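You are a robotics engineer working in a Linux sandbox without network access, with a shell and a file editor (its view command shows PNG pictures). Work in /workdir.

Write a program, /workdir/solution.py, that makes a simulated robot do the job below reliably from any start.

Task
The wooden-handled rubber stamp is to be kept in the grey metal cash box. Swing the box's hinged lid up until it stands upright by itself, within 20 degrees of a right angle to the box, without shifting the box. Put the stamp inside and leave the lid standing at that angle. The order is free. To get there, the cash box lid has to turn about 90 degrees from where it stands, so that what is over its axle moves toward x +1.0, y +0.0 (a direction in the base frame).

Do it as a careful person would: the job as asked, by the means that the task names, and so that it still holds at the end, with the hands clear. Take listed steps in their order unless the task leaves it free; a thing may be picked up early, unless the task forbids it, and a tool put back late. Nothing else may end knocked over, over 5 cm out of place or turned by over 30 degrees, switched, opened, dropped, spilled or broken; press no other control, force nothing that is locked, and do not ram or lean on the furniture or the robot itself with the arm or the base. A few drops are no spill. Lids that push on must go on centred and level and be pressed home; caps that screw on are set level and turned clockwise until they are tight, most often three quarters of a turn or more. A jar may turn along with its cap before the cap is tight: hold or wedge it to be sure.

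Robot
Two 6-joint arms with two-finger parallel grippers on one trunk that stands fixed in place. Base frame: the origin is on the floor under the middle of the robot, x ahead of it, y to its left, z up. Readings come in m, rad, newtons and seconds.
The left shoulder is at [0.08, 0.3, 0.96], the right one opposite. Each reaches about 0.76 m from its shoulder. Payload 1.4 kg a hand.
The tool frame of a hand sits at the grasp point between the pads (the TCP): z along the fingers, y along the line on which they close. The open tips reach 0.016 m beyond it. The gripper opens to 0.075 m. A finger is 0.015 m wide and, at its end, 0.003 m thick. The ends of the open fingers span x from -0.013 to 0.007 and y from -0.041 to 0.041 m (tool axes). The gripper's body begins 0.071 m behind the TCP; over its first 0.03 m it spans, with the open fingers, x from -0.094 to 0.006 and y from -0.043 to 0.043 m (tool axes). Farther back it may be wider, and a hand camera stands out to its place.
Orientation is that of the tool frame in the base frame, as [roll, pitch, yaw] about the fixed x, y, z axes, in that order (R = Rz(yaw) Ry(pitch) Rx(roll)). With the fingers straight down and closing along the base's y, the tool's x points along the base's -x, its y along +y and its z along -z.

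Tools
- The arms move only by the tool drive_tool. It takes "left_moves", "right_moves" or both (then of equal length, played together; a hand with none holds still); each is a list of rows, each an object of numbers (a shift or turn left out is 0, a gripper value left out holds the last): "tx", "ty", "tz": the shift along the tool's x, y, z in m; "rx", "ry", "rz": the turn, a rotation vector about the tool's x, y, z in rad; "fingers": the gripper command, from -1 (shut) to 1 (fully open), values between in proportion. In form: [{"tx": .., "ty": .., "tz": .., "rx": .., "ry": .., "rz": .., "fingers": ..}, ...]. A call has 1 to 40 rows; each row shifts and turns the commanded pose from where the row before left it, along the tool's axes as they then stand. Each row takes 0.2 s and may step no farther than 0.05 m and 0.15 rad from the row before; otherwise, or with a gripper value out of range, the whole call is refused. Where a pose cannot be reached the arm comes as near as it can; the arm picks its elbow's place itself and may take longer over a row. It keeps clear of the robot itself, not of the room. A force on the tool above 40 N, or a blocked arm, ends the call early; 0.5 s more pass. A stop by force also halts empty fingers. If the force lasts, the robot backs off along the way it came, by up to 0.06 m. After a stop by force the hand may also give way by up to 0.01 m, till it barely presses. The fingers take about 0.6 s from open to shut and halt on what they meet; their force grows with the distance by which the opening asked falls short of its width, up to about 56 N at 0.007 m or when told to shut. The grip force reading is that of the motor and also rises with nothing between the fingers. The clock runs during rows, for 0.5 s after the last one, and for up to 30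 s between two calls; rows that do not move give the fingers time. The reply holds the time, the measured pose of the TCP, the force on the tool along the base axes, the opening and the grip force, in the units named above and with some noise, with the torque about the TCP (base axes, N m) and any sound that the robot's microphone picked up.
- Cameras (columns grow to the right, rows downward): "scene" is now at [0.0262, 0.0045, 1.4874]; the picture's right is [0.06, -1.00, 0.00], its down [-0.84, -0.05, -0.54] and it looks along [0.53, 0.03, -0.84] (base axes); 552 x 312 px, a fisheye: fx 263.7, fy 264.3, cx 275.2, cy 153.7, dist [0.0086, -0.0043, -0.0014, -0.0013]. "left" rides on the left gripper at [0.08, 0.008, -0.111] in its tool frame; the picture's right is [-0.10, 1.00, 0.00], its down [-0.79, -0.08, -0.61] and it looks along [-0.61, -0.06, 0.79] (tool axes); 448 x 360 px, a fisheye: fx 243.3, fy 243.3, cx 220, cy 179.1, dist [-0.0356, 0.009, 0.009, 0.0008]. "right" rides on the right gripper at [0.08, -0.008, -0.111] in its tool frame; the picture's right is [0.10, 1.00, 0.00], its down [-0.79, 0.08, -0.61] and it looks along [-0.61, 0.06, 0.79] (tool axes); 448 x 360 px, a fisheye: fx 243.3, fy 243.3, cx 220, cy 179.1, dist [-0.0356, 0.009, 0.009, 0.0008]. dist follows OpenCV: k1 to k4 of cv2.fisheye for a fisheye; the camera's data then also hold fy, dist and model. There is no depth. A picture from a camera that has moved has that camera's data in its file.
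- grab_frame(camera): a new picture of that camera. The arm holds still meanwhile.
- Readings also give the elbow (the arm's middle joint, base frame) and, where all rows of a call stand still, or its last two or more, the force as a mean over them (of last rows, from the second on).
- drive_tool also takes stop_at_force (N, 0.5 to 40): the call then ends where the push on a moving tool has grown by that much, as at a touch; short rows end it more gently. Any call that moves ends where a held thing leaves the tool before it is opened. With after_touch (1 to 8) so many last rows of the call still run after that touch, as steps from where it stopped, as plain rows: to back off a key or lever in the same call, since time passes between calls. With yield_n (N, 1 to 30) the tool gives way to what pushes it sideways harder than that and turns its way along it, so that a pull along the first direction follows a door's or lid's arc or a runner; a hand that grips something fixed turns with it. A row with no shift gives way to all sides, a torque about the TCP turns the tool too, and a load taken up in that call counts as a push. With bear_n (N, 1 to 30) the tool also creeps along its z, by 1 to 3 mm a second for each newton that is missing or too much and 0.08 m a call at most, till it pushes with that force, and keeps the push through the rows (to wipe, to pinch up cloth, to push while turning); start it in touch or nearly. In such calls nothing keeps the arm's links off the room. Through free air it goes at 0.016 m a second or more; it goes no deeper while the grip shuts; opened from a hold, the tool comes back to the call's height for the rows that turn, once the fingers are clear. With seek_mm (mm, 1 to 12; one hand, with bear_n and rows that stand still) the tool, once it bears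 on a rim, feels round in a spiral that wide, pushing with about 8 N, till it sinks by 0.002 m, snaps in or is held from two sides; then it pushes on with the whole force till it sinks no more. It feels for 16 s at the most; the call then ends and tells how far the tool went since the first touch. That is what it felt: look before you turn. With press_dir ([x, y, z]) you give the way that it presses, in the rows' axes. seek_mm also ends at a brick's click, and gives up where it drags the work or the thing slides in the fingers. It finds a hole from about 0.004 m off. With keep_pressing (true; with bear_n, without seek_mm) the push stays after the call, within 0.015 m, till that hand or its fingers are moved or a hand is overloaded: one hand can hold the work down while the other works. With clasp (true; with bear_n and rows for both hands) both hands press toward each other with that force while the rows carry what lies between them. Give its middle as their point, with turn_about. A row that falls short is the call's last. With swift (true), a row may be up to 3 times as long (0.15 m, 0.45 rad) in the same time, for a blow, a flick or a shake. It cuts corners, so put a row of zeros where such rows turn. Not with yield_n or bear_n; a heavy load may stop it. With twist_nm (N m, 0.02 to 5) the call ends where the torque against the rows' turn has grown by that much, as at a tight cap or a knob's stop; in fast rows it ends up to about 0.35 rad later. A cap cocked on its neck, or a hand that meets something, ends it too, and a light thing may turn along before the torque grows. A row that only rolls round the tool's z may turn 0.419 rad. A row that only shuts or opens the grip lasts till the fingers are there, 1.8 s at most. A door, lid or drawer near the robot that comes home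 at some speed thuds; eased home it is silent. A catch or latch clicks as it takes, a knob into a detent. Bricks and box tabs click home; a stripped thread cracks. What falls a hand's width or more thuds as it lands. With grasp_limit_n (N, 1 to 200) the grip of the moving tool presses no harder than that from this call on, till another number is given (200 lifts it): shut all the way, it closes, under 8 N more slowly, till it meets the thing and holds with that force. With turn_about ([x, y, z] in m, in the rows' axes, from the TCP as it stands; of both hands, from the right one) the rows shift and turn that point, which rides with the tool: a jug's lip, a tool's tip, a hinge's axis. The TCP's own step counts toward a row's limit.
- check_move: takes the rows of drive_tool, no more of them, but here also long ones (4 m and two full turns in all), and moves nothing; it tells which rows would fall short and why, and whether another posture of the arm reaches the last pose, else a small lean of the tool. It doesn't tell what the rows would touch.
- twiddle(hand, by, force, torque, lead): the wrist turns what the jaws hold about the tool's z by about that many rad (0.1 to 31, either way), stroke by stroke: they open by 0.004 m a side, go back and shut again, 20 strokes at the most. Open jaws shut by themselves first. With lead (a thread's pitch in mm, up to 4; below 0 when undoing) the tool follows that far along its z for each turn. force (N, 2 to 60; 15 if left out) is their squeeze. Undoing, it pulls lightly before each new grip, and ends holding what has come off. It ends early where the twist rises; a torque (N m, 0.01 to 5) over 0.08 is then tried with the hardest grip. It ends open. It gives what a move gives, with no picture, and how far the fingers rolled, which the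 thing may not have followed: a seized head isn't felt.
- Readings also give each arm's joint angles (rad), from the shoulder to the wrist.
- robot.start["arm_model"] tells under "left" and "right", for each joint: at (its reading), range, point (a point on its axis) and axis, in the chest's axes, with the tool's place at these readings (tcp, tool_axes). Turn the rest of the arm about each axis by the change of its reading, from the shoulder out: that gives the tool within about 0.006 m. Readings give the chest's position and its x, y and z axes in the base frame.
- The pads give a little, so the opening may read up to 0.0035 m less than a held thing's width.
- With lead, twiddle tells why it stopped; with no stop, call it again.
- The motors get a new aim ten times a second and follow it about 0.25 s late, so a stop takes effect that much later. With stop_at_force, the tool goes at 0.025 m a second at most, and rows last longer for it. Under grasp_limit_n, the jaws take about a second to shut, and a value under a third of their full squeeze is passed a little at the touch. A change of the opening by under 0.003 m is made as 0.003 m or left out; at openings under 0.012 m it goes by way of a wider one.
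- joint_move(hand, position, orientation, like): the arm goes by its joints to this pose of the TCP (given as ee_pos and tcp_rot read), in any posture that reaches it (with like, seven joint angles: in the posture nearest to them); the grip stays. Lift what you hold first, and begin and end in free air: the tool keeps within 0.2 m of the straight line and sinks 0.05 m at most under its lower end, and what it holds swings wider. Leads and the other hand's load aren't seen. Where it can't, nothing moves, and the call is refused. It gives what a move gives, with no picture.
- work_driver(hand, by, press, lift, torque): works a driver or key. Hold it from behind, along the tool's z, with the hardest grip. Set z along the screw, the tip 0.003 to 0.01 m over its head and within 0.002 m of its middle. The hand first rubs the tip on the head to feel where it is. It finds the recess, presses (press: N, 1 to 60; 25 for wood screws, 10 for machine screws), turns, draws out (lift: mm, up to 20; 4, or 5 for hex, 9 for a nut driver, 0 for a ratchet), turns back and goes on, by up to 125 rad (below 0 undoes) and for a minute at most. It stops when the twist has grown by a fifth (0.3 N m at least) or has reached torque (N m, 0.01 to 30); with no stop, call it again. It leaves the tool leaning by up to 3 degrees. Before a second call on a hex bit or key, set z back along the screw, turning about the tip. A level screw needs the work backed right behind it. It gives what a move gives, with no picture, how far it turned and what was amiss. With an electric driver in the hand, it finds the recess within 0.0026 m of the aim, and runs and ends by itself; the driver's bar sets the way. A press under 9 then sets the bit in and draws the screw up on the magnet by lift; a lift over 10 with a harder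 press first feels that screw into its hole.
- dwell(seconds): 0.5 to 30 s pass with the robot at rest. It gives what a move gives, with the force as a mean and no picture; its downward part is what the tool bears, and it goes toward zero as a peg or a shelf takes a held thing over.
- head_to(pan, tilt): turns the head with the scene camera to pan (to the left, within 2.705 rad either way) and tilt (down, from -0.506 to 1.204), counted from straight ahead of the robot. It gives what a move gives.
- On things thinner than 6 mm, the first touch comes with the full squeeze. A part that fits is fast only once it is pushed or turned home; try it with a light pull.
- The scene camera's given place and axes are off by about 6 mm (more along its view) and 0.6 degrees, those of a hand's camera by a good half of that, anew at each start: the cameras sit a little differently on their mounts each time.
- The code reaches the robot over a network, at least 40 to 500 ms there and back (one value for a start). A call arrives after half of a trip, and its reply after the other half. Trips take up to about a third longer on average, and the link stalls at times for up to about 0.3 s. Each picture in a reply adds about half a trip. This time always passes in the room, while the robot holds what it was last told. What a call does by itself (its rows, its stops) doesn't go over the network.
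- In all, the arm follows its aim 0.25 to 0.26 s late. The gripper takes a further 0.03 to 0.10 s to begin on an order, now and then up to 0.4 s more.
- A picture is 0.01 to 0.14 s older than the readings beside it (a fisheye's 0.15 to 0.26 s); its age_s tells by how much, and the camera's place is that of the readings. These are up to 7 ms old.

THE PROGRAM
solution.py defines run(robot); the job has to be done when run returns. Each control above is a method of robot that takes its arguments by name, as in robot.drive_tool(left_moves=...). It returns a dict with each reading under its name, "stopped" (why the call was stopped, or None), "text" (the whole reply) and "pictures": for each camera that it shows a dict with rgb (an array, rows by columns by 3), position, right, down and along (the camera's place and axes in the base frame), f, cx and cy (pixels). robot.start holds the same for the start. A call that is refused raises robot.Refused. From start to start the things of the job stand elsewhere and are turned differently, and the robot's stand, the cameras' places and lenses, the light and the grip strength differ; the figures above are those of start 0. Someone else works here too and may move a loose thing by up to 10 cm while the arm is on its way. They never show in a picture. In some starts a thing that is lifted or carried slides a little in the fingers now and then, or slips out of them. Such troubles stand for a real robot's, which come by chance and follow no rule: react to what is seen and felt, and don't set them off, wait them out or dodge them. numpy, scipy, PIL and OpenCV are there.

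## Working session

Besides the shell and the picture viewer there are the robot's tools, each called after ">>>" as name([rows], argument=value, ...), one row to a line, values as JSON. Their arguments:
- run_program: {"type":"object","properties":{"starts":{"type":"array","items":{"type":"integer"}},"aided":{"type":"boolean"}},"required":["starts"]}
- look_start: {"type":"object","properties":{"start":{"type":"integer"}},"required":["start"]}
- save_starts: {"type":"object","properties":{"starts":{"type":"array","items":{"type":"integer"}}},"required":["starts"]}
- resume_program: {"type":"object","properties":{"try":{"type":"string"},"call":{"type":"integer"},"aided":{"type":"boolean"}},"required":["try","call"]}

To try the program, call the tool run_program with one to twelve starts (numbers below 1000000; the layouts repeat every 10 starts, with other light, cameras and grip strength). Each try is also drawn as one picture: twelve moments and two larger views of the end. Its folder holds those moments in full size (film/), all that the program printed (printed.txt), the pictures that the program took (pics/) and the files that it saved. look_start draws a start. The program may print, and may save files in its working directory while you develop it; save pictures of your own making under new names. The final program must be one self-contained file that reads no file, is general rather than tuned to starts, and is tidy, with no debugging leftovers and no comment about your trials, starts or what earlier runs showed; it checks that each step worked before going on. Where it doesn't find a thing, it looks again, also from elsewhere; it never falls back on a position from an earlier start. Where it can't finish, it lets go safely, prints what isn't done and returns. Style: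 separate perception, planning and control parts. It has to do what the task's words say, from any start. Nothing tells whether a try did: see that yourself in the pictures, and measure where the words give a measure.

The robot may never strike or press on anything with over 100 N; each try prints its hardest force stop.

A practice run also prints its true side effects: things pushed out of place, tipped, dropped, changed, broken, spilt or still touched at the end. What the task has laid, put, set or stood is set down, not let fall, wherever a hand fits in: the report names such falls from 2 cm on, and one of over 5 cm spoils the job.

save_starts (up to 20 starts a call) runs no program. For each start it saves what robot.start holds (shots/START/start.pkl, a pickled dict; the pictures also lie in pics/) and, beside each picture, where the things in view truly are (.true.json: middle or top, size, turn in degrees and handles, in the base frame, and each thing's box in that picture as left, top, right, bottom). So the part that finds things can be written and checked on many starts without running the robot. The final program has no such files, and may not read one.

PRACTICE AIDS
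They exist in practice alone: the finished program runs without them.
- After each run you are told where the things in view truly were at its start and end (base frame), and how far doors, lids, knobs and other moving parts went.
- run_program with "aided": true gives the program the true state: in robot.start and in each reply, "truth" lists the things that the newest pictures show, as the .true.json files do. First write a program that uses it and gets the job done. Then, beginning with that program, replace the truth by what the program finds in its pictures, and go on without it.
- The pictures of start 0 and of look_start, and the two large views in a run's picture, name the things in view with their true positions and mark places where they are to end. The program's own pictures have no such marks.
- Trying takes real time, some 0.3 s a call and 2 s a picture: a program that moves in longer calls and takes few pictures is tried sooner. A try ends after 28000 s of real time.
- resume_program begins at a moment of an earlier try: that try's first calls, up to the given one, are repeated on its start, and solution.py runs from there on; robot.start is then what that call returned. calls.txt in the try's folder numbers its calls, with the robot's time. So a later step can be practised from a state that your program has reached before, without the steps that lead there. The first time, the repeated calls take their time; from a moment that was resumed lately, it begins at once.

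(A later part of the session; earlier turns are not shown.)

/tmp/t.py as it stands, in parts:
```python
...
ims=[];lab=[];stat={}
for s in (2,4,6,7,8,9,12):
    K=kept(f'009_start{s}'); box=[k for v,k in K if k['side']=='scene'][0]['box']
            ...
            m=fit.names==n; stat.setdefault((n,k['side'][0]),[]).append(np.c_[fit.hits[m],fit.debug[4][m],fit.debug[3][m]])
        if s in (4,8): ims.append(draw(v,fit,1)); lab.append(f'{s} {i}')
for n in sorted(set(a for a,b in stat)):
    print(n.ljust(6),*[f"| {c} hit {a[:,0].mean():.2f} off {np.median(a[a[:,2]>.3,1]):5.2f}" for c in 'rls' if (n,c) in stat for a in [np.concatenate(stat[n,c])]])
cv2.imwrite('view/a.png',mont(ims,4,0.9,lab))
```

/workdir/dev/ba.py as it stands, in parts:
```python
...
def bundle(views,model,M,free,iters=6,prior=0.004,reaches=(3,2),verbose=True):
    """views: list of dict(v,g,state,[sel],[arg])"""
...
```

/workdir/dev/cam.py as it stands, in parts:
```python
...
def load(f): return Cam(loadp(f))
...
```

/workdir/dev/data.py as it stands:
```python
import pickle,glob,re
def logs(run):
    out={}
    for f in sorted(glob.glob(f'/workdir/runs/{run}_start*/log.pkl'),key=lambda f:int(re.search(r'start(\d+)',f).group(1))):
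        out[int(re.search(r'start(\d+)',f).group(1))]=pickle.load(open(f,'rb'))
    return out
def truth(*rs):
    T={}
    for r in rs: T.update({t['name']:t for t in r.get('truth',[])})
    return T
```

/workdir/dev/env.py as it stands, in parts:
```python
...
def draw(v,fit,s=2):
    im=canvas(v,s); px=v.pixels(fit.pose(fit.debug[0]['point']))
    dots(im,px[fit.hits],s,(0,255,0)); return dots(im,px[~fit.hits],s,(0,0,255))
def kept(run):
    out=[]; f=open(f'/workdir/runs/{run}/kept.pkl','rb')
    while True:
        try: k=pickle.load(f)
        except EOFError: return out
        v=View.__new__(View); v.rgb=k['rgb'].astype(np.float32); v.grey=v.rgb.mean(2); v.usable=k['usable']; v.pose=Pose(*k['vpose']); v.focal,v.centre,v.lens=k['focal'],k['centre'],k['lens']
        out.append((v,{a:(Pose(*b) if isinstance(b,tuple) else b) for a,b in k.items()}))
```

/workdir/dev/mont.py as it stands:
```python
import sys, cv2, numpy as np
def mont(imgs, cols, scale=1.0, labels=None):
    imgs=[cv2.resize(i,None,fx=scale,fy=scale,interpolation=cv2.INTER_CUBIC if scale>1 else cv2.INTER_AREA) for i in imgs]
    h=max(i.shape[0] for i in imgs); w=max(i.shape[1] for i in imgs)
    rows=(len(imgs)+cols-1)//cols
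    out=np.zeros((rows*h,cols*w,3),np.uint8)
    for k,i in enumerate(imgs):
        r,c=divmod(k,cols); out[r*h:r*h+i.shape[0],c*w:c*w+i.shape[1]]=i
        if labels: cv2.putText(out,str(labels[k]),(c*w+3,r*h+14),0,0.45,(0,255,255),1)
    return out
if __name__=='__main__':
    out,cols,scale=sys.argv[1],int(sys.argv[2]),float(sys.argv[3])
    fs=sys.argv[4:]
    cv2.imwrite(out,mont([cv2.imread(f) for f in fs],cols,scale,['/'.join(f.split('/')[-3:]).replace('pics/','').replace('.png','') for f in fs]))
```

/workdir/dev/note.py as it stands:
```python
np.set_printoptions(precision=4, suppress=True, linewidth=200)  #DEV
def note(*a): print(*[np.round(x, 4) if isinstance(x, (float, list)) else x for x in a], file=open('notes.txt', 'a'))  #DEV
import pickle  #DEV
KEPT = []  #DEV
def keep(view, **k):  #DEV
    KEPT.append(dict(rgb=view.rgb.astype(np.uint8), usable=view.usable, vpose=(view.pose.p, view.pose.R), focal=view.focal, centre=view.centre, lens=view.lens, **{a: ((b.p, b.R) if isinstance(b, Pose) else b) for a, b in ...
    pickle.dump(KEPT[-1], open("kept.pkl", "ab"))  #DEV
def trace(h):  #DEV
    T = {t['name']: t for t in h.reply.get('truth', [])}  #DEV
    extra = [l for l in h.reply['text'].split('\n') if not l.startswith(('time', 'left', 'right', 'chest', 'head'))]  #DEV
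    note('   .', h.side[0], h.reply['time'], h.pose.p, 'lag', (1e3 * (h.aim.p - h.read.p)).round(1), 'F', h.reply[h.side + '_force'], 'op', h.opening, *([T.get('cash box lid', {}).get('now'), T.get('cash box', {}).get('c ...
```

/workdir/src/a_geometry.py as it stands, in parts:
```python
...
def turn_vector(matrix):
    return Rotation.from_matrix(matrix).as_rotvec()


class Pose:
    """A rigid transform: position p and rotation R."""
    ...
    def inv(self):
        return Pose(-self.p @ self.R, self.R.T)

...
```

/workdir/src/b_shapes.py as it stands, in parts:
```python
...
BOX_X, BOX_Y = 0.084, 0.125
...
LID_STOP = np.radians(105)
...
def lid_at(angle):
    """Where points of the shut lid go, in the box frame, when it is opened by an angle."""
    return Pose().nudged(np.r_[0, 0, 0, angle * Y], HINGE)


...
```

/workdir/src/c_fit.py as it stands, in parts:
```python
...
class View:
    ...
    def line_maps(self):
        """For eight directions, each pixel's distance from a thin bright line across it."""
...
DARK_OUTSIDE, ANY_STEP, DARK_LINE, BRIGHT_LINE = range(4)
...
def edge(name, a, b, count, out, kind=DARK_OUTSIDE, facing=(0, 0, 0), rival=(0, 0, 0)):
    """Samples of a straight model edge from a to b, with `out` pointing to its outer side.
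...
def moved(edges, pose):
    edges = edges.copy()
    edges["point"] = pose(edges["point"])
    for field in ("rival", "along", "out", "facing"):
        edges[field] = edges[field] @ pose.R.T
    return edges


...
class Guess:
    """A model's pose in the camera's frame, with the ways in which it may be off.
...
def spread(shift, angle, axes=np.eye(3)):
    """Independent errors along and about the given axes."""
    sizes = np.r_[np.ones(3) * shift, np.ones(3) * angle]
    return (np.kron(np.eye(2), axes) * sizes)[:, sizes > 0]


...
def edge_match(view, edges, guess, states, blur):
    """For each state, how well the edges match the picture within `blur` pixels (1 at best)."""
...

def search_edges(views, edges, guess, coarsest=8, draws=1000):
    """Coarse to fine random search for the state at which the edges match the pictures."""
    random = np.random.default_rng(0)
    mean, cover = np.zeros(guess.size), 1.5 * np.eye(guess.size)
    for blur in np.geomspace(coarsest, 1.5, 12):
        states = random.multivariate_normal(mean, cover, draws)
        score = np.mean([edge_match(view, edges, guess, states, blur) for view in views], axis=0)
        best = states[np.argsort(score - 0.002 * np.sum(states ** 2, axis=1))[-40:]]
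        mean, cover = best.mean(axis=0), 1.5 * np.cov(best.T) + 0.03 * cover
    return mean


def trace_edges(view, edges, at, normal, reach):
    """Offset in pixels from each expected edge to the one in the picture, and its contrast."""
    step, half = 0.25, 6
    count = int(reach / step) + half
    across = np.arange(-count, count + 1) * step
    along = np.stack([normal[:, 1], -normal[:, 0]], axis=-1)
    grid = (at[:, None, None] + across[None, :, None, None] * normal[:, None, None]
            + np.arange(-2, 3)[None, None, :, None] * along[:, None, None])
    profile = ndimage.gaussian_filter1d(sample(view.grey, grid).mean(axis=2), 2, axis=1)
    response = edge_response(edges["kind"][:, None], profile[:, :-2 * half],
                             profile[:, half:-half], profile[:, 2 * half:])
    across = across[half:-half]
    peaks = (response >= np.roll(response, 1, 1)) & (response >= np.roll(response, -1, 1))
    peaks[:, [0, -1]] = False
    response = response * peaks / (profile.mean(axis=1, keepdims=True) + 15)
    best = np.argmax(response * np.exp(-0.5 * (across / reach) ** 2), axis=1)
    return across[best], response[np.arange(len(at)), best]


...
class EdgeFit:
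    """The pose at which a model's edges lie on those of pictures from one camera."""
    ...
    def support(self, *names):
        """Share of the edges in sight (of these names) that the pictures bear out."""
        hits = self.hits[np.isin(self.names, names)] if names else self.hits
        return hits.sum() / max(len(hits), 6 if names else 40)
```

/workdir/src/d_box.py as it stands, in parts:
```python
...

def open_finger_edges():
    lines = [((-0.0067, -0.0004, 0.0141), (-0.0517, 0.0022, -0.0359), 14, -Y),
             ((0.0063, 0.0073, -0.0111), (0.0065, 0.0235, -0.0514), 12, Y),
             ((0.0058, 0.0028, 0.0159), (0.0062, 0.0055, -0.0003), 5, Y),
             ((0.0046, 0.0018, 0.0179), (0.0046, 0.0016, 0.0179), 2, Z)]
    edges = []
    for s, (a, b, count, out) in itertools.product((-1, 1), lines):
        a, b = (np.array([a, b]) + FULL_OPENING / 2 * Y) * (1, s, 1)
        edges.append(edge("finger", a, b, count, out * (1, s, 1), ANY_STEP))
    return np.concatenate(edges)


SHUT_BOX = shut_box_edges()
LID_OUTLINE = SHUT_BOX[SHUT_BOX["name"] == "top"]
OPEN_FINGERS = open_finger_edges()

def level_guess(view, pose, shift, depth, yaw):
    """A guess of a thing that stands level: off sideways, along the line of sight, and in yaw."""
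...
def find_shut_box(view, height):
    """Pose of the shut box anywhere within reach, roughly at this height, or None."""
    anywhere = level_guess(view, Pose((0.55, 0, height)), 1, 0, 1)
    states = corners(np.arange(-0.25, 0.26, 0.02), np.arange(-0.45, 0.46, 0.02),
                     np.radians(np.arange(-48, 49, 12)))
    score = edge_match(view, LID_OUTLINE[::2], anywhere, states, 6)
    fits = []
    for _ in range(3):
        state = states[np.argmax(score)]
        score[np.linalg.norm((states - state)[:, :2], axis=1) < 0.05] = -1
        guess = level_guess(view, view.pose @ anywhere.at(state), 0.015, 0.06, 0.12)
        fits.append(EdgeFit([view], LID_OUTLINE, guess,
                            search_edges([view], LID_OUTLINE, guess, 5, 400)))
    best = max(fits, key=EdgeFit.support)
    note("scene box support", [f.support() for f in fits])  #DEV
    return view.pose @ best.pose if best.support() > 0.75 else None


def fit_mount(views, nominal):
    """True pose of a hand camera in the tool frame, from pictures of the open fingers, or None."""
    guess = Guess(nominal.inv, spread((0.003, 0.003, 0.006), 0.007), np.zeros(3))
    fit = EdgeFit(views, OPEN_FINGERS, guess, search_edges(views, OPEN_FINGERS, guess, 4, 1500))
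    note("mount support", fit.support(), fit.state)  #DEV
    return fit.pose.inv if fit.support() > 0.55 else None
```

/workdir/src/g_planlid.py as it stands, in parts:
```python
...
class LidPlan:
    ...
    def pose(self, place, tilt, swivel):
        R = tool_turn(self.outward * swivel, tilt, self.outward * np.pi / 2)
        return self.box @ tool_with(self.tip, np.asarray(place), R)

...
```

```bash
cd /workdir && cat dev/ba.py | head -50; cat >> /tmp/t.py <<'E'
E
sed -e 's/for s in (2,4,6,7,8,9,12):/for s in (4,):/' -e 's/if s in (4,8): ims.append(draw(v,fit,1))/if i in (2,4): ims.append(np.rot90(draw(v,fit,3),2)[150:1080,0:1080].copy())/' -e 's/mont(ims,4,0.9,lab)/mont(ims,2,0.9,lab)/' /tmp/t.py > /tmp/t3.py; python /tmp/t3.py >/dev/null
```

```text
from ba_box import *
def bundle(views,model,M,free,iters=6,prior=0.004,reaches=(3,2),verbose=True):
    """views: list of dict(v,g,state,[sel],[arg])"""
    M=dict(M); M00=dict(M)
    for it in range(iters):
        H=np.eye(len(free))/prior**2; b=np.array([M00[k]-M[k] for k in free])/prior**2; sup=[]; allr={}
        for w in views:
            mk=lambda m: model(m,*w.get('arg',()))
            E=mk(M); nm=E['name'].copy(); E['name']=np.arange(len(E)).astype(str)
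            sel=np.isin(nm,w['sel']) if 'sel' in w else np.ones(len(E),bool)
            f=Fit(w['v'],E[sel],w['g'],w['state'],reaches); w['state']=f.state; w['fit']=f
            sh,found,normal,trust,miss=f.debug; idx=sh['name'].astype(int); sup.append(f.support())
            if f.support()<0.4: continue
            def res(m,s):
                e=mk(m)[idx]; e['facing']=0; P=w['g'].at(s)
                return np.sum((w['v'].pixels(P(seen_from(e,P.inv.p)['point']))-found)*normal,1)
            r0=res(M,f.state); W=np.sqrt(trust/(1+(r0/0.7)**2))
            Jm=np.array([(res({**M,k:M[k]+1e-5},f.state)-r0)/1e-5 for k in free]).T*W[:,None]
            Js=np.array([(res(M,f.state+1e-4*d)-r0)/1e-4 for d in np.eye(len(f.state))]).T*W[:,None]
            r=r0*W; A=np.linalg.inv(Js.T@Js+np.eye(len(f.state)))
            H+=Jm.T@Jm-Jm.T@Js@A@Js.T@Jm; b+=-Jm.T@r+Jm.T@Js@A@(Js.T@r+f.state)
            for n,x,t in zip(nm[idx],r0,trust): allr.setdefault(n,[]).append(x if t>0.3 else np.nan)
        d=np.linalg.solve(H,b)
        for k,x in zip(free,d): M[k]+=x
    if verbose:
        print('support',np.mean(sup).round(3),np.min(sup).round(3))
        print({k:(round(float(M[k])*1e3,1),round(float(s)*1e3,2)) for k,s in zip(free,np.sqrt(np.diag(np.linalg.inv(H))))})
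        print({str(n):(len(x),'%.2f'%np.mean(np.abs(x)<1),'%.2f'%np.nanmedian(x),'%.2f'%np.nanmedian(np.abs(x))) for n,x in allr.items()})
    return M
if __name__=='__main__':
    import pickle
    F=pickle.load(open('dev/fits.pkl','rb'))
    views=[dict(v=v,g=g,state=st,sel=nm,s=s,tag=tag,c=c,box=box,r=r) for s,tag,c,v,g,st,nm,box,r in F]
    M=bundle(views,model,M0,[k for k in M0 if k not in('seam',)],8)
    for s in sorted({w['s'] for w in views}):
        o=''
        for w in views:
            if w['s']==s and w['c']=='left' and w['tag']!='Ac':
                tp=toolpose(w['r'],'left'); tt=w['box']@w['fit'].pose.inv@w['v'].pose.inv@tp
                o+=' | %s %5.1f %5.1f %5.1f (%4.1f %4.1f %4.1f)'%(w['tag'],*(1e3*(tt.p-tp.p)),*np.degrees(turn_vector(tt.R@tp.R.T)))
        print('%2d'%s,o)
    print(np.array([np.r_[1e3*((w['v'].pose@w['fit'].pose).p-w['box'].p)] for w in views if w['c']=='scene']).round(0).T)
```

View /workdir/view/a.png

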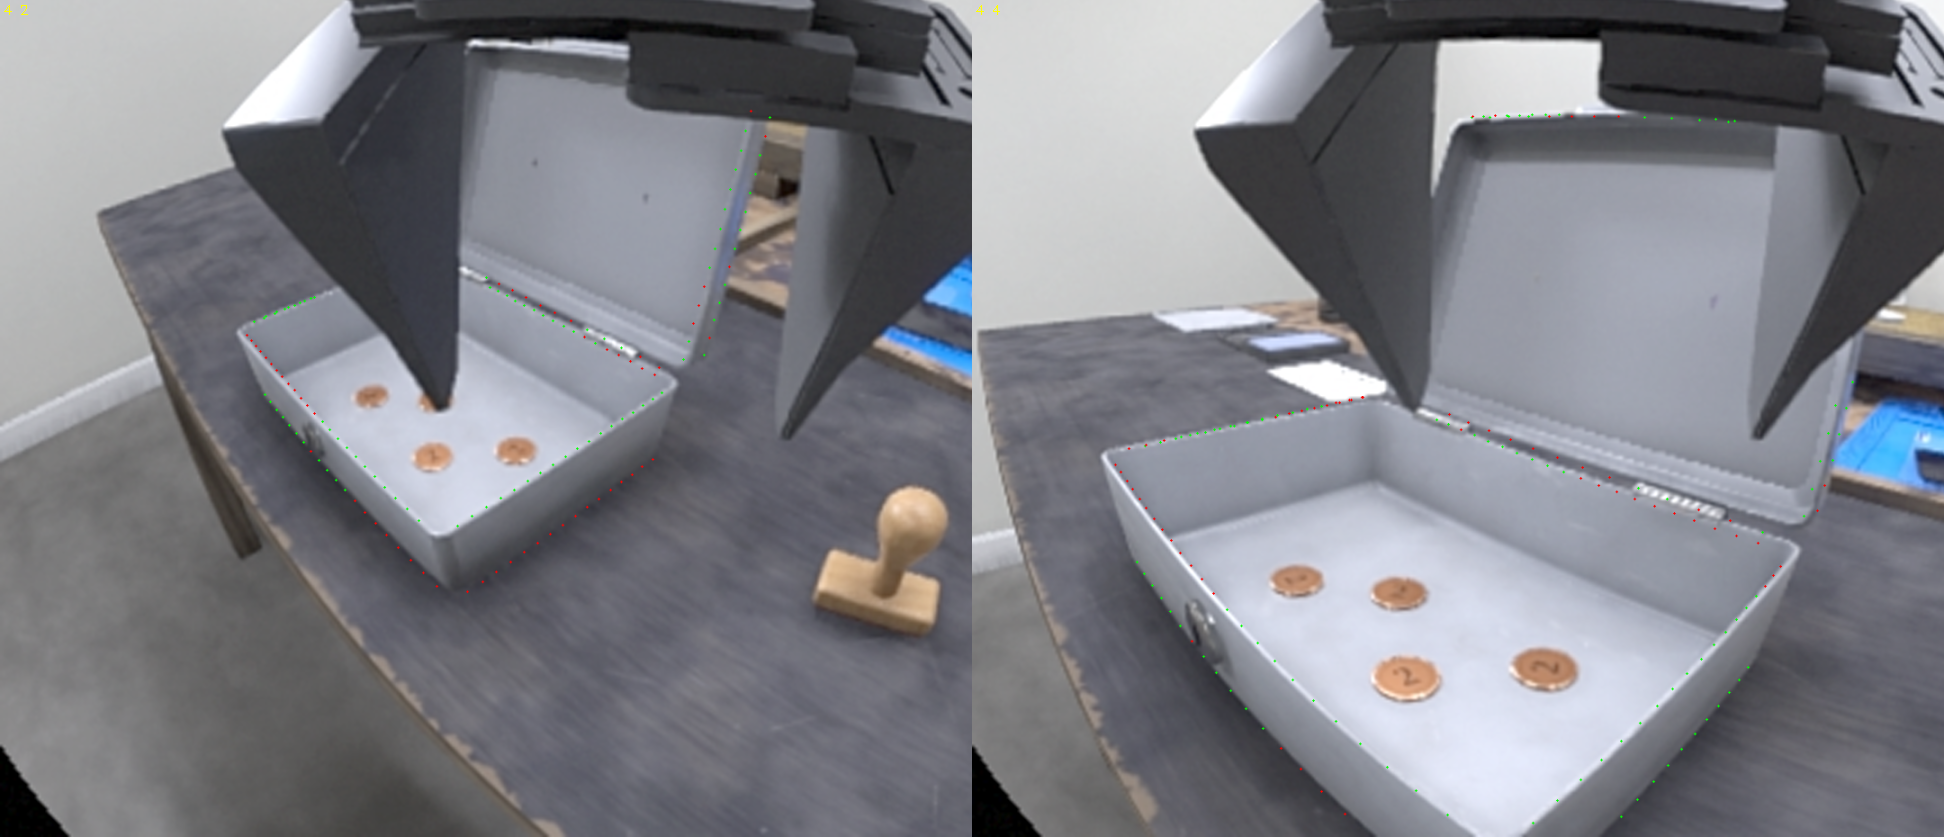

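```bash
cd /workdir && cat > dev/ba2.py <<'E'
exec(open('/workdir/dev/env.py').read())
src=open('/workdir/dev/ba.py').read(); src=src[src.index('def bundle'):src.index("if __name__")].replace("Fit(w['v'],","EdgeFit([w['v']],"); exec(src)
M0=dict(rx=.0832,ox=.084,oy=.125,zb=.003,lz=.0555,lf=.0832,lb=.0832,lry=.1242,loy=.125,lh=.0756,lt=.084,ang=0.0,fx=.081,fy=.122)
def model(m):
    g=type('m',(),m); ry=.1242; Zr=0.0525
    body = [edge("of", (-g.ox, -0.11, Zr), (-g.ox, 0.11, Zr), 20, -X, rival=(0, 0, g.zb-Zr))]
    lid = [edge(f"lrf", (-g.lf, -0.11, g.lz), (-g.lf, 0.11, g.lz), 16, -X, BRIGHT_LINE)]
    for a,b,n in ((-.11,-.088,4),(-.05,.05,12),(.088,.11,4)):
        body+=[edge('rb',(g.rx,a,Zr),(g.rx,b,Zr),n,X,BRIGHT_LINE)]; lid+=[edge('lrb',(g.lb,a,g.lz),(g.lb,b,g.lz),n,X,BRIGHT_LINE)]
    body+=[edge(f"rf", (-g.rx, -0.11, Zr), (-g.rx, 0.11, Zr), 24, -X, BRIGHT_LINE)]
    for s in (-1, 1):
        body += [edge(f"ry{s}", (-0.072, s * ry, Zr), (0.072, s * ry, Zr), 18, s * Y, BRIGHT_LINE),
                 edge(f"oy{s}", (-0.072, s * g.oy, Zr), (0.072, s * g.oy, Zr), 16, s * Y, rival=(0, 0, g.zb-Zr))]
        lid += [edge(f"ly{s}", (-0.072, s * g.loy, g.lz), (0.072, s * g.loy, g.lz), 14, s * Y, ANY_STEP, rival=(0, 0, g.lh-g.lz)),
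                edge(f"lry{s}", (-0.072, s * g.lry, g.lz), (0.072, s * g.lry, g.lz), 14, s * Y, BRIGHT_LINE),
                edge(f"lt", (-g.lt, s*0.045, g.lz), (-g.lt, s*0.11, g.lz), 8, -X, ANY_STEP, rival=(0, 0, g.lh-g.lz))]
    return np.concatenate(body + [moved(np.concatenate(lid), lid_at(LID_STOP+g.ang*5))])
import os
if not os.path.exists('/tmp/ov.pkl'):
    S={}
else: S=pickle.load(open('/tmp/ov.pkl','rb'))
views=[]
for s in (2,4,6,7,8,9,12):
    K=kept(f'009_start{s}'); box=[k for v,k in K if k['side']=='scene'][0]['box']
    for i,(v,k) in enumerate(K[-7:]):
        if i==4: continue
        if k['side']=='scene': g=level_guess(v,box,0.01,0.01,0.05)
        else: g=Guess((k['pose']@k['mount']).inv@box,spread(0.014,0.06),k['mount'].inv.p)
        if (s,i) not in S: S[s,i]=search_edges([v],model(M0),g,8) if k['side']=='right' else np.zeros(g.size)
        views.append(dict(v=v,g=g,state=S[s,i],s=s,i=i,k=k,box=box))
pickle.dump(S,open('/tmp/ov.pkl','wb'))
M=bundle(views,model,M0,[k for k in M0 if k[0]!='f'],10,reaches=(4,3,2))
for w in views:
    k=w['k']
    if k['side']!='scene':
        p=w['box']@w['fit'].pose.inv@k['mount'].inv; print(w['s'],w['i'],round(w['fit'].support(),2),(1e3*(p.p-k['read'].p)).round(1),np.degrees(turn_vector(k['read'].R.T@p.R)).round(1))
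cv2.imwrite('view/a.png',mont([np.rot90(draw(w['v'],w['fit'],3),2)[150:1080,0:1080].copy() for w in views if w['s']==4 and w['i'] in (3,5)],2,0.9))
E
time python dev/ba2.py
```

```text
support 0.849 0.648
{'rx': (83.4, 0.13), 'ox': (79.6, 0.26), 'oy': (126.4, 0.12), 'zb': (5.6, 0.52), 'lz': (54.4, 0.27), 'lf': (85.3, 0.2), 'lb': (80.0, 0.14), 'lry': (123.2, 0.11), 'loy': (124.9, 0.14), 'lh': (71.6, 0.7), 'lt': (83.4, 0.2), 'ang': (0.2, 0.52)}
{'of': (599, '0.91', '0.00', '0.25'), 'rb': (789, '0.69', '0.01', '0.26'), 'rf': (798, '1.00', '0.00', '0.13'), 'ry-1': (676, '0.99', '0.00', '0.22'), 'oy-1': (523, '0.60', '0.00', '0.23'), 'ry1': (568, '0.93', '0.23', '0.27'), 'oy1': (501, '0.89', '-0.26', '0.31'), 'lrf': (406, '0.89', '-0.02', '0.22'), 'lrb': (778, '0.89', '0.02', '0.23'), 'ly-1': (398, '0.79', '-0.16', '0.40'), 'lry-1': (401, '0.75', '0.22', '0.25'), 'lt': (389, '0.89', '-0.03', '0.21'), 'ly1': (280, '0.44', '0.87', '1.11'), 'lry1': (280, '0.91', '-0.30', '0.33')}
2 0 0.94 [14.   6.1 -0.9] [1.7 1.3 0.6]
2 1 0.92 [9.9 9.1 7.1] [-0.3  1.7  0.7]
2 3 0.8 [ 6.7  3.5 12.8] [ 2.8 -1.1  3.2]
2 5 0.85 [ 3.2  6.3 13.3] [ 2.1 -1.6  3.3]
2 6 0.84 [ 3.6  6.1 13.2] [ 2.1 -1.4  3.2]
4 0 0.94 [-10.8  -3.8   5.5] [-2.1  0.  -3.7]
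4 1 0.94 [ -8.8 -10.4   1.8] [-1.5 -1.5 -4.2]
4 3 0.85 [  1.8 -17.1 -10.4] [ 0.6  3.8 -0.2]
4 5 0.85 [  4.  -16.  -14.9] [ 1.4  4.5 -0.8]
4 6 0.82 [  4.1 -16.6 -14.9] [ 1.6  4.4 -0.9]
6 0 0.94 [15.2  6.2 -7.4] [1.7 0.7 1.4]
6 1 0.93 [12.1 11.   0.4] [-0.   1.9  1.4]
6 3 0.73 [5.9 3.6 6. ] [-0.1 -3.3 -0.4]
6 5 0.88 [3.8 4.3 9.8] [-0.6 -2.4 -0.4]
6 6 0.74 [5.  3.6 9.9] [-0.6 -2.5 -0.3]
7 0 0.93 [3.7 0.9 7. ] [-0.3 -0.2  3.8]
7 1 0.91 [4.3 2.  7.4] [-0.7 -0.   3.6]
7 3 0.69 [-7.8 -6.8 26.1] [ 3.5  1.6 -3.8]
7 5 0.87 [ 4.4 -0.6  2.1] [ 1.1  0.9 -4.1]
7 6 0.84 [ 4.9 -0.7  2.1] [ 1.1  1.  -4.2]
8 0 0.94 [-5.1  5.4  5.7] [-2.1 -0.5 -2.8]
8 1 0.94 [-2.3  1.4  1.2] [-2.  -1.4 -3.1]
8 3 0.84 [ 4.2 -1.5 -5.8] [2.3 2.6 0.3]
8 5 0.9 [ 7.  -1.3 -8.4] [ 2.8  2.7 -0.2]
8 6 0.8 [ 7.7 -1.9 -8.9] [ 3.   2.5 -0.1]
9 0 0.93 [ 7.6 -5.1 -3.7] [0.3 1.4 1.1]
9 1 0.69 [16.5  3.9  7.6] [2.3 0.4 1.4]
9 3 0.68 [ -3.8 -21.4  16.6] [4.2 4.1 2.4]
9 5 0.88 [ 12.1 -13.3 -10.2] [2.1 3.6 1.7]
9 6 0.85 [ 12.1 -13.9  -9.4] [2.2 3.8 1.8]
12 0 0.96 [  2.    4.2 -11.6] [1.7 0.6 0.8]
12 1 0.94 [-1.4  8.4 -2.8] [0.1 1.6 1.2]
12 3 0.65 [-19.2  -5.6  17.2] [ 5.4 -1.   3.5]
12 5 0.77 [-9.4  3.9  2.6] [ 2.4 -1.6  3.5]
12 6 0.8 [-9.3  4.6  2.1] [ 2.5 -1.6  3.4]
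real	1m2.316s
user	1m2.209s
sys	0m0.270s
```

View /workdir/view/a.png

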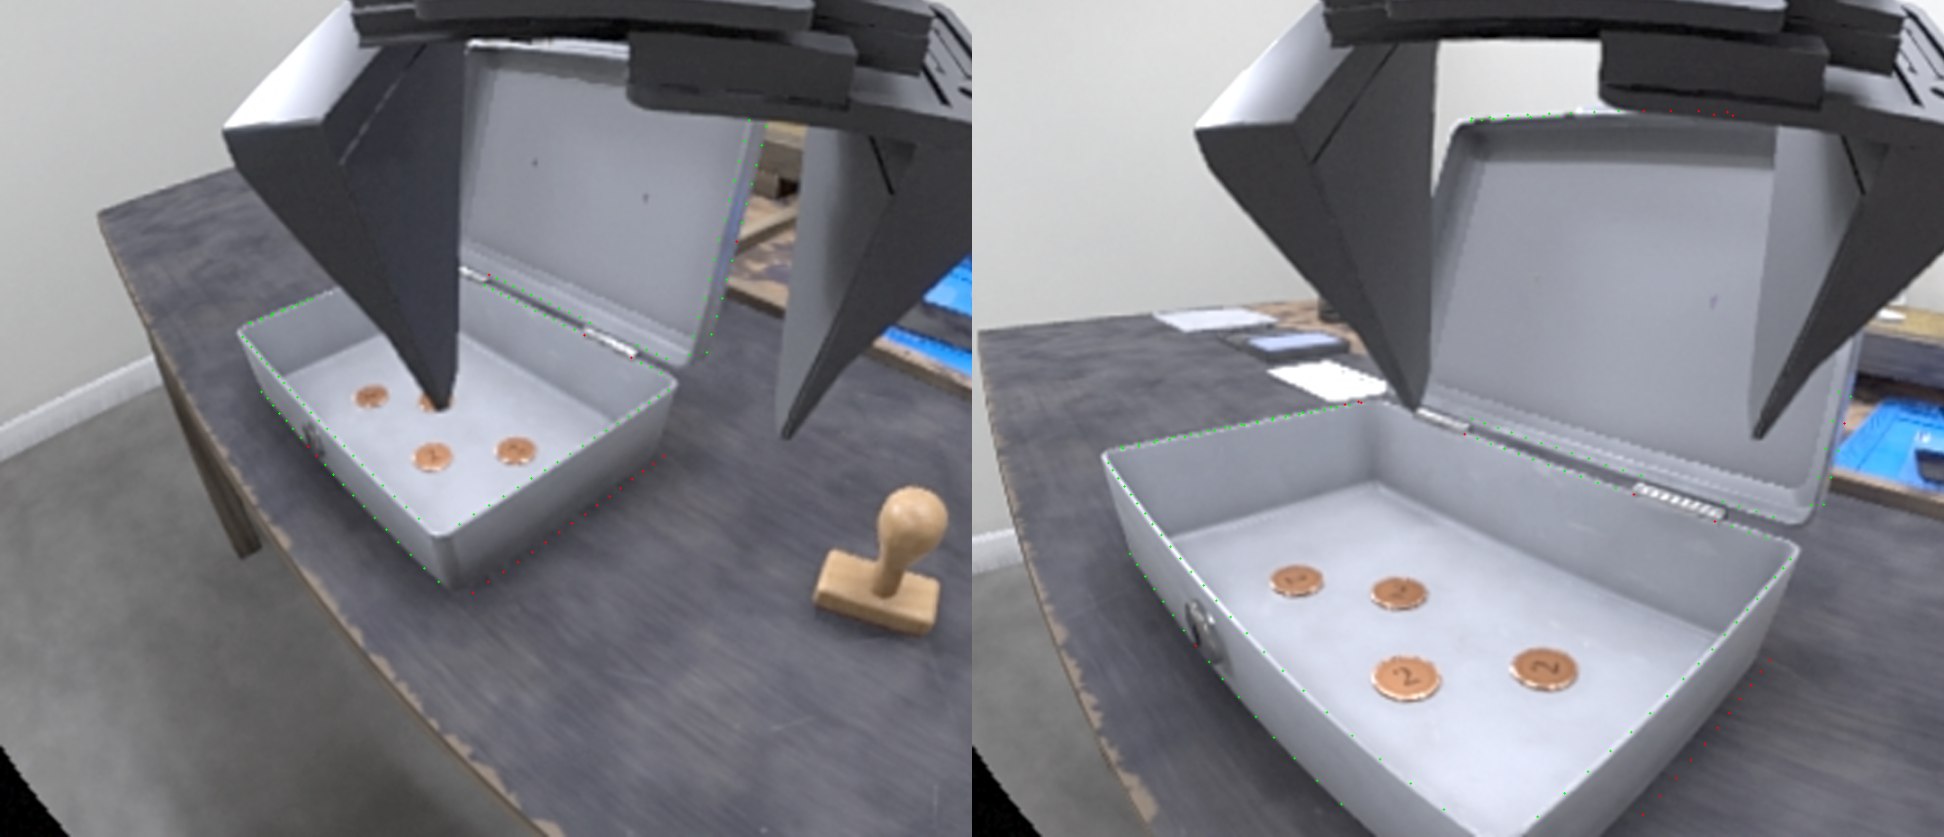

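```bash
cd /workdir && python - <<'E'
s=open('dev/ba2.py').read()
s=s.replace("M0=dict(rx=.0832,ox=.084,oy=.125,zb=.003,lz=.0555,lf=.0832,lb=.0832,lry=.1242,loy=.125,lh=.0756,lt=.084,ang=0.0,fx=.081,fy=.122)","M0=dict(rx=.0832,ix=.004,iy=.005,oy=.126,zb=.005,lz=.0544,lf=.085,lb=.080,lry=.1235,loy=.125,lh=.0716,lt=.0834,ang=0.0)")
s=s.replace('edge("of", (-g.ox, -0.11, Zr), (-g.ox, 0.11, Zr), 20, -X, rival=(0, 0, g.zb-Zr))','edge("of", (-.084, -0.11, Zr), (-.084, 0.11, Zr), 20, -X, rival=(g.ix, 0, g.zb-Zr))').replace('16, s * Y, rival=(0, 0, g.zb-Zr))','16, s * Y, rival=(0, -s*g.iy, g.zb-Zr))').replace("if k['side']=='right' else","if k['side']!='scene' else").replace("reaches=(4,3,2))","reaches=(3,2))").replace("[k for k in M0 if k[0]!='f'],10","[k for k in M0 if k[0]!='f'],6")
open('dev/ba2.py','w').write(s)
E
rm /tmp/ov.pkl; python dev/ba2.py | cut -c1-700
```

```text
support 0.871 0.584
{'rx': (83.3, 0.13), 'ix': (4.9, 0.27), 'iy': (6.3, 0.24), 'oy': (126.6, 0.12), 'zb': (4.3, 0.54), 'lz': (54.4, 0.27), 'lf': (85.2, 0.2), 'lb': (79.9, 0.14), 'lry': (123.2, 0.11), 'loy': (124.9, 0.14), 'lh': (71.6, 0.76), 'lt': (83.3, 0.2), 'ang': (-0.2, 0.53)}
{'of': (596, '0.94', '-0.01', '0.24'), 'rb': (786, '0.68', '0.01', '0.28'), 'rf': (798, '1.00', '0.00', '0.07'), 'ry-1': (677, '0.98', '0.00', '0.23'), 'oy-1': (526, '0.90', '0.01', '0.21'), 'ry1': (571, '0.94', '0.23', '0.23'), 'oy1': (505, '0.90', '-0.24', '0.32'), 'lrf': (395, '0.93', '-0.02', '0.21'), 'lrb': (777, '0.88', '0.03', '0.23'), 'ly-1': (398, '0.77', '-0.13', '0.41'), 'lry-1': (399, '0.72', '0.23', '0.25'), 'lt': (381, '0.90', '-0.02', '0.21'), 'ly1': (279, '0.43', '0.81', '1.08'), 'lry1': (279, '0.92', '-0.34', '0.34')}
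2 0 0.94 [13.6  5.8 -1.3] [1.5 1.3 0.7]
2 1 0.92 [9.9 9.2 7.5] [-0.3  1.7  0.8]
2 3 0.87 [ 7.1  3.5 11.7] [ 2.7 -1.3  3.2]
2 5 0.88 [ 3.2  6.2 13.2] [ 2.1 -1.6  3.3]
2 6 0.89 [ 3.7  6.1 13. ] [ 2.1 -1.5  3.2]
4 0 0.94 [-11.   -4.1   5.3] [-2.2  0.1 -3.7]
4 1 0.94 [ -8.9 -10.6   2.3] [-1.4 -1.4 -4.2]
4 3 0.58 [-12.6 -26.9  19.2] [3.9 5.4 0. ]
4 5 0.92 [  4.1 -16.  -14.9] [ 1.4  4.5 -0.8]
4 6 0.91 [  4.1 -16.6 -14.9] [ 1.5  4.5 -0.8]
6 0 0.94 [15.1  5.9 -7.8] [1.6 0.7 1.4]
6 1 0.93 [12.  11.   0.7] [0.  1.9 1.4]
6 3 0.81 [5.7 3.5 6.5] [-0.1 -3.2 -0.4]
6 5 0.92 [ 3.8  4.3 10. ] [-0.6 -2.4 -0.3]
6 6 0.78 [ 4.9  3.5 10.2] [-0.6 -2.4 -0.3]
7 0 0.96 [3.8 0.5 6.9] [-0.3 -0.1  3.8]
7 1 0.92 [4.3 2.1 7.6] [-0.7 -0.   3.7]
7 3 0.86 [ 3.7 -1.6  4.9] [ 0.8  0.7 -3.7]
7 5 0.89 [ 4.5 -0.7  1.9] [ 1.   0.9 -4.1]
7 6 0.89 [ 4.9 -0.7  2. ] [ 1.1  1.  -4.2]
8 0 0.94 [-5.2  4.8  5.6] [-2.2 -0.4 -2.8]
8 1 0.94 [-2.3  1.1  1.5] [-2.  -1.3 -3. ]
8 3 0.69 [-9.1 -7.8 17.1] [5.3 3.5 0.6]
8 5 0.95 [ 7.  -1.3 -8.3] [ 2.9  2.7 -0.2]
8 6 0.88 [ 7.6 -2.  -8.7] [ 2.9  2.6 -0.1]
9 0 0.93 [ 7.3 -5.7 -4.1] [0.1 1.5 1.2]
9 1 0.91 [ 7.8 -3.7  3.3] [-1.4  1.7  1.2]
9 3 0.59 [ -4.5 -22.7  21.3] [4.4 4.8 2.5]
9 5 0.95 [ 12.2 -13.3 -10.3] [2.1 3.6 1.7]
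9 6 0.91 [ 12.3 -13.6  -9.7] [2.1 3.7 1.8]
12 0 0.96 [  1.8   3.7 -11.9] [1.6 0.6 0.9]
12 1 0.94 [-1.4  8.4 -2.4] [0.1 1.6 1.3]
12 3 0.8 [-7.1  2.2  0. ] [ 3.1 -1.4  3.6]
12 5 0.81 [-9.3  3.9  2.6] [ 2.4 -1.6  3.5]
12 6 0.84 [-9.4  4.5  2.3] [ 2.5 -1.5  3.4]
```

```bash
cd /workdir && python - <<'E'
s=open('src/c_fit.py').read()
old=s[s.index('def search_edges('):s.index('def trace_edges(')]
new='''def search_edges(views, edges, guess, coarsest, random, draws=1000):
    """Coarse to fine random search for the state at which the edges match the pictures."""
    best, cover = np.zeros((1, guess.size)), 1.5 * np.eye(guess.size)
    for blur in np.r_[np.geomspace(coarsest, 1.5, 11), 1.5, 1.5]:
        states = (random.choice(best, draws)
                  + random.multivariate_normal(np.zeros(guess.size), cover, draws))
        score = np.mean([edge_match(view, edges, guess, states, blur) for view in views], axis=0)
        best = states[np.argsort(score - 0.002 * np.sum(states ** 2, axis=1))[-50:]]
        cover = 0.7 * np.cov(best.T) + 0.03 * cover
    return best[-5:].mean(axis=0)


'''
s=s.replace(old,new)
s+='''def fit_edges(views, edges, guess, coarsest, tries=4):
    """The best of a few searches; a convincing fit ends them early."""
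    random = np.random.default_rng(0)
    fits = []
    while len(fits) < tries and not (fits and fits[-1].support() > 0.85):
        fits.append(EdgeFit(views, edges, guess, search_edges(views, edges, guess, coarsest, random)))
    note("fit supports", [f.support() for f in fits])  #DEV
    return max(fits, key=EdgeFit.support)


'''
open('src/c_fit.py','w').write(s)
s=open('src/d_box.py').read()
s=s.replace('''def open_finger_edges():''','''def open_box_edges():
    """The thin bright rims of the box and of the lid at its stop, and their outlines."""
    rim_x, rim_y, rim_z, lid_z = 0.0833, 0.1242, 0.0525, 0.0544

    def lengthwise(name, x, z, ys, count, *look, **more):
        return edge(name, (x, ys[0], z), (x, ys[1], z), count, np.sign(x) * X, *look, **more)

    def crosswise(name, y, z, count, *look, **more):
        return edge(name, (-0.072, y, z), (0.072, y, z), count, np.sign(y) * Y, *look, **more)

    body = [lengthwise("rim", -rim_x, rim_z, (-0.11, 0.11), 24, BRIGHT_LINE),
            lengthwise("wall", -BOX_X, rim_z, (-0.105, 0.105), 20, rival=(0.005, 0, -0.048))]
    lid = [lengthwise("lid", -0.0852, lid_z, (-0.11, 0.11), 16, BRIGHT_LINE)]
    for ys, count in (((-0.113, -0.095), 4), ((-0.045, 0.045), 14), ((0.095, 0.113), 4)):
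        body.append(lengthwise("rim", rim_x, rim_z, ys, count, BRIGHT_LINE))
        lid.append(lengthwise("hinge", 0.0799, lid_z, ys, count, BRIGHT_LINE))
    for s in (-1, 1):
        body += [crosswise("rim", s * rim_y, rim_z, 18, BRIGHT_LINE),
                 crosswise("wall", s * 0.1262, rim_z, 16, rival=(0, -s * 0.006, -0.048))]
        lid += [crosswise("lid", s * 0.1232, lid_z, 14, BRIGHT_LINE),
                crosswise("lid", s * BOX_Y, lid_z, 14, ANY_STEP, rival=0.0172 * Z),
                lengthwise("lid", -rim_x, lid_z, (s * 0.045, s * 0.11), 8, ANY_STEP, rival=0.0172 * Z)]
    return np.concatenate(body + [moved(np.concatenate(lid), lid_at(LID_STOP))])


def open_finger_edges():''')
s=s.replace("OPEN_FINGERS = open_finger_edges()","OPEN_BOX = open_box_edges()\nOPEN_FINGERS = open_finger_edges()")
s=s.replace('''        fits.append(EdgeFit([view], LID_OUTLINE, guess,
                            search_edges([view], LID_OUTLINE, guess, 5, 400)))''','''        fits.append(fit_edges([view], LID_OUTLINE, guess, 5, tries=1))''')
s=s.replace("fit = EdgeFit(views, OPEN_FINGERS, guess, search_edges(views, OPEN_FINGERS, guess, 4, 1500))","fit = fit_edges(views, OPEN_FINGERS, guess, 4, tries=2)")
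open('src/d_box.py','w').write(s)
E
nproc; cat > /tmp/t.py <<'E'
import os; os.environ['OMP_NUM_THREADS']='1'; os.environ['OPENBLAS_NUM_THREADS']='1'
exec(open('/workdir/dev/env.py').read())
cv2.setNumThreads(1)
def job(s):
    K=kept(f'009_start{s}'); box=[k for v,k in K if k['side']=='scene'][0]['box']; o=''
    for i,(v,k) in enumerate(K[:1]+K[-6:]):
        if k['side']=='scene': continue
        g=Guess((k['read']@k['mount']).inv@box,spread(0.014,0.06),k['mount'].inv.p); E=OPEN_BOX if i else SHUT_BOX
        rnd=np.random.default_rng(0); t=time.time()
        o+=' | '+' '.join('%2.0f'%(100*EdgeFit([v],E,g,search_edges([v],E,g,8,rnd)).support()) for _ in range(4))
    return f'{s} {o} {(time.time()-t)/4:.1f}s'
from multiprocessing import Pool
for o in Pool(4).map(job,(2,4,6,7,8,9,12,1,3)): print(o)
E
time python /tmp/t.py
```

```text
2
2  | 95 95 95 95 | 96 96 96 96 | 90 91 91 88 | 81 81 81 81 | 90 89 89 90 | 92 92 92 91 3.2s
4  | 99 96 98 99 | 96 97 96 96 | 95 95 95 95 | 74 74 74 74 | 94 94 94 94 | 94 94 94 94 3.1s
6  | 98 98 98 98 | 95 95 95 95 | 86 86 86 86 | 63 66 70 67 | 95 94 94 95 | 83 82 82 82 3.2s
7  | 100 100 100 100 | 97 97 97 97 | 63 92 61 91 | 69 72 71 72 | 91 91 91 91 | 90 89 88 89 3.2s
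8  | 100 100 100 100 | 97 97 97 97 | 70 69 69 69 | 79 76 69 70 | 97 97 97 97 | 89 91 89 89 3.4s
9  | 96 96 96 96 | 98 98 98 98 | 60 59 58 58 | 72 74 74 74 | 96 96 96 96 | 95 95 92 96 3.5s
12  | 98 99 98 98 | 97 97 97 97 | 85 84 84 85 | 57 58 60 59 | 84 83 83 82 | 89 86 87 87 3.4s
1  | 99 99 99 99 | 41 42 42 42 | 48 48 48 49 | 30 34 30 31 | 39 40 40 39 | 44 47 46 44 3.0s
3  | 97 97 97 97 | 41 41 41 41 | 57 56 57 57 | 40 45 41 38 | 52 53 52 57 | 34 58 52 47 1.7s
real	2m58.624s
user	5m16.570s
sys	0m4.225s
```

```bash
cd /workdir && cat > /tmp/t2.py <<'E'
exec(open('/workdir/dev/env.py').read())
ims=[]
for s in (8,9):
    K=kept(f'009_start{s}'); box=[k for v,k in K if k['side']=='scene'][0]['box']
    v2,k2=K[-2]; f=fit_edges([v2],OPEN_BOX,Guess((k2['read']@k2['mount']).inv@box,spread(0.014,0.06),k2['mount'].inv.p),8)
    p=box@f.pose.inv@k2['mount'].inv; v,k=K[-4]
    cam=Pose(k['read'].p+p.p-k2['read'].p,k['read'].R@k2['read'].R.T@p.R)@k2['mount']
    good=fit_edges([v],OPEN_BOX,Guess(cam.inv@box,spread(0.003,0.012),k['mount'].inv.p),3)
    bad=fit_edges([v],OPEN_BOX,Guess((k['read']@k['mount']).inv@box,spread(0.014,0.06),k['mount'].inv.p),8,1)
    print(good.support(),bad.support())
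    for blur in (8,5,3,1.5):
        print(blur,[(n,*[round(float(edge_match(v,OPEN_BOX[(OPEN_BOX['name']==n)|(n=='all')],Guess(f.pose,spread(1,1),(0,0,0)),np.zeros((1,6)),blur)[0]),2) for f in (good,bad)]) for n in ('rim','wall','lid','hinge','all')])
    ims+=[draw(v,good,1),draw(v,bad,1),cv2.cvtColor(np.uint8(255*(v.line_maps.min(2)==0)),cv2.COLOR_GRAY2BGR)]
cv2.imwrite('view/a.png',mont([i[40:300,150:].copy() for i in ims],3,2))
E
python /tmp/t2.py
```

```text
0.9411764705882353 0.7012987012987013
8 [('rim', 0.7, 0.65), ('wall', 0.71, 0.79), ('lid', 0.38, 0.39), ('hinge', 0.72, 0.76), ('all', 0.59, 0.6)]
5 [('rim', 0.67, 0.6), ('wall', 0.68, 0.76), ('lid', 0.35, 0.36), ('hinge', 0.58, 0.71), ('all', 0.55, 0.56)]
3 [('rim', 0.62, 0.54), ('wall', 0.64, 0.7), ('lid', 0.31, 0.34), ('hinge', 0.37, 0.64), ('all', 0.49, 0.51)]
1.5 [('rim', 0.53, 0.45), ('wall', 0.59, 0.6), ('lid', 0.3, 0.3), ('hinge', 0.17, 0.48), ('all', 0.43, 0.43)]
0.9490445859872612 0.5988023952095808
8 [('rim', 0.77, 0.72), ('wall', 0.68, 0.77), ('lid', 0.36, 0.43), ('hinge', 0.72, 0.82), ('all', 0.6, 0.64)]
5 [('rim', 0.74, 0.65), ('wall', 0.65, 0.74), ('lid', 0.33, 0.39), ('hinge', 0.58, 0.8), ('all', 0.56, 0.59)]
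3 [('rim', 0.69, 0.57), ('wall', 0.61, 0.69), ('lid', 0.31, 0.36), ('hinge', 0.38, 0.75), ('all', 0.51, 0.54)]
1.5 [('rim', 0.6, 0.47), ('wall', 0.58, 0.6), ('lid', 0.3, 0.31), ('hinge', 0.18, 0.63), ('all', 0.45, 0.45)]
```

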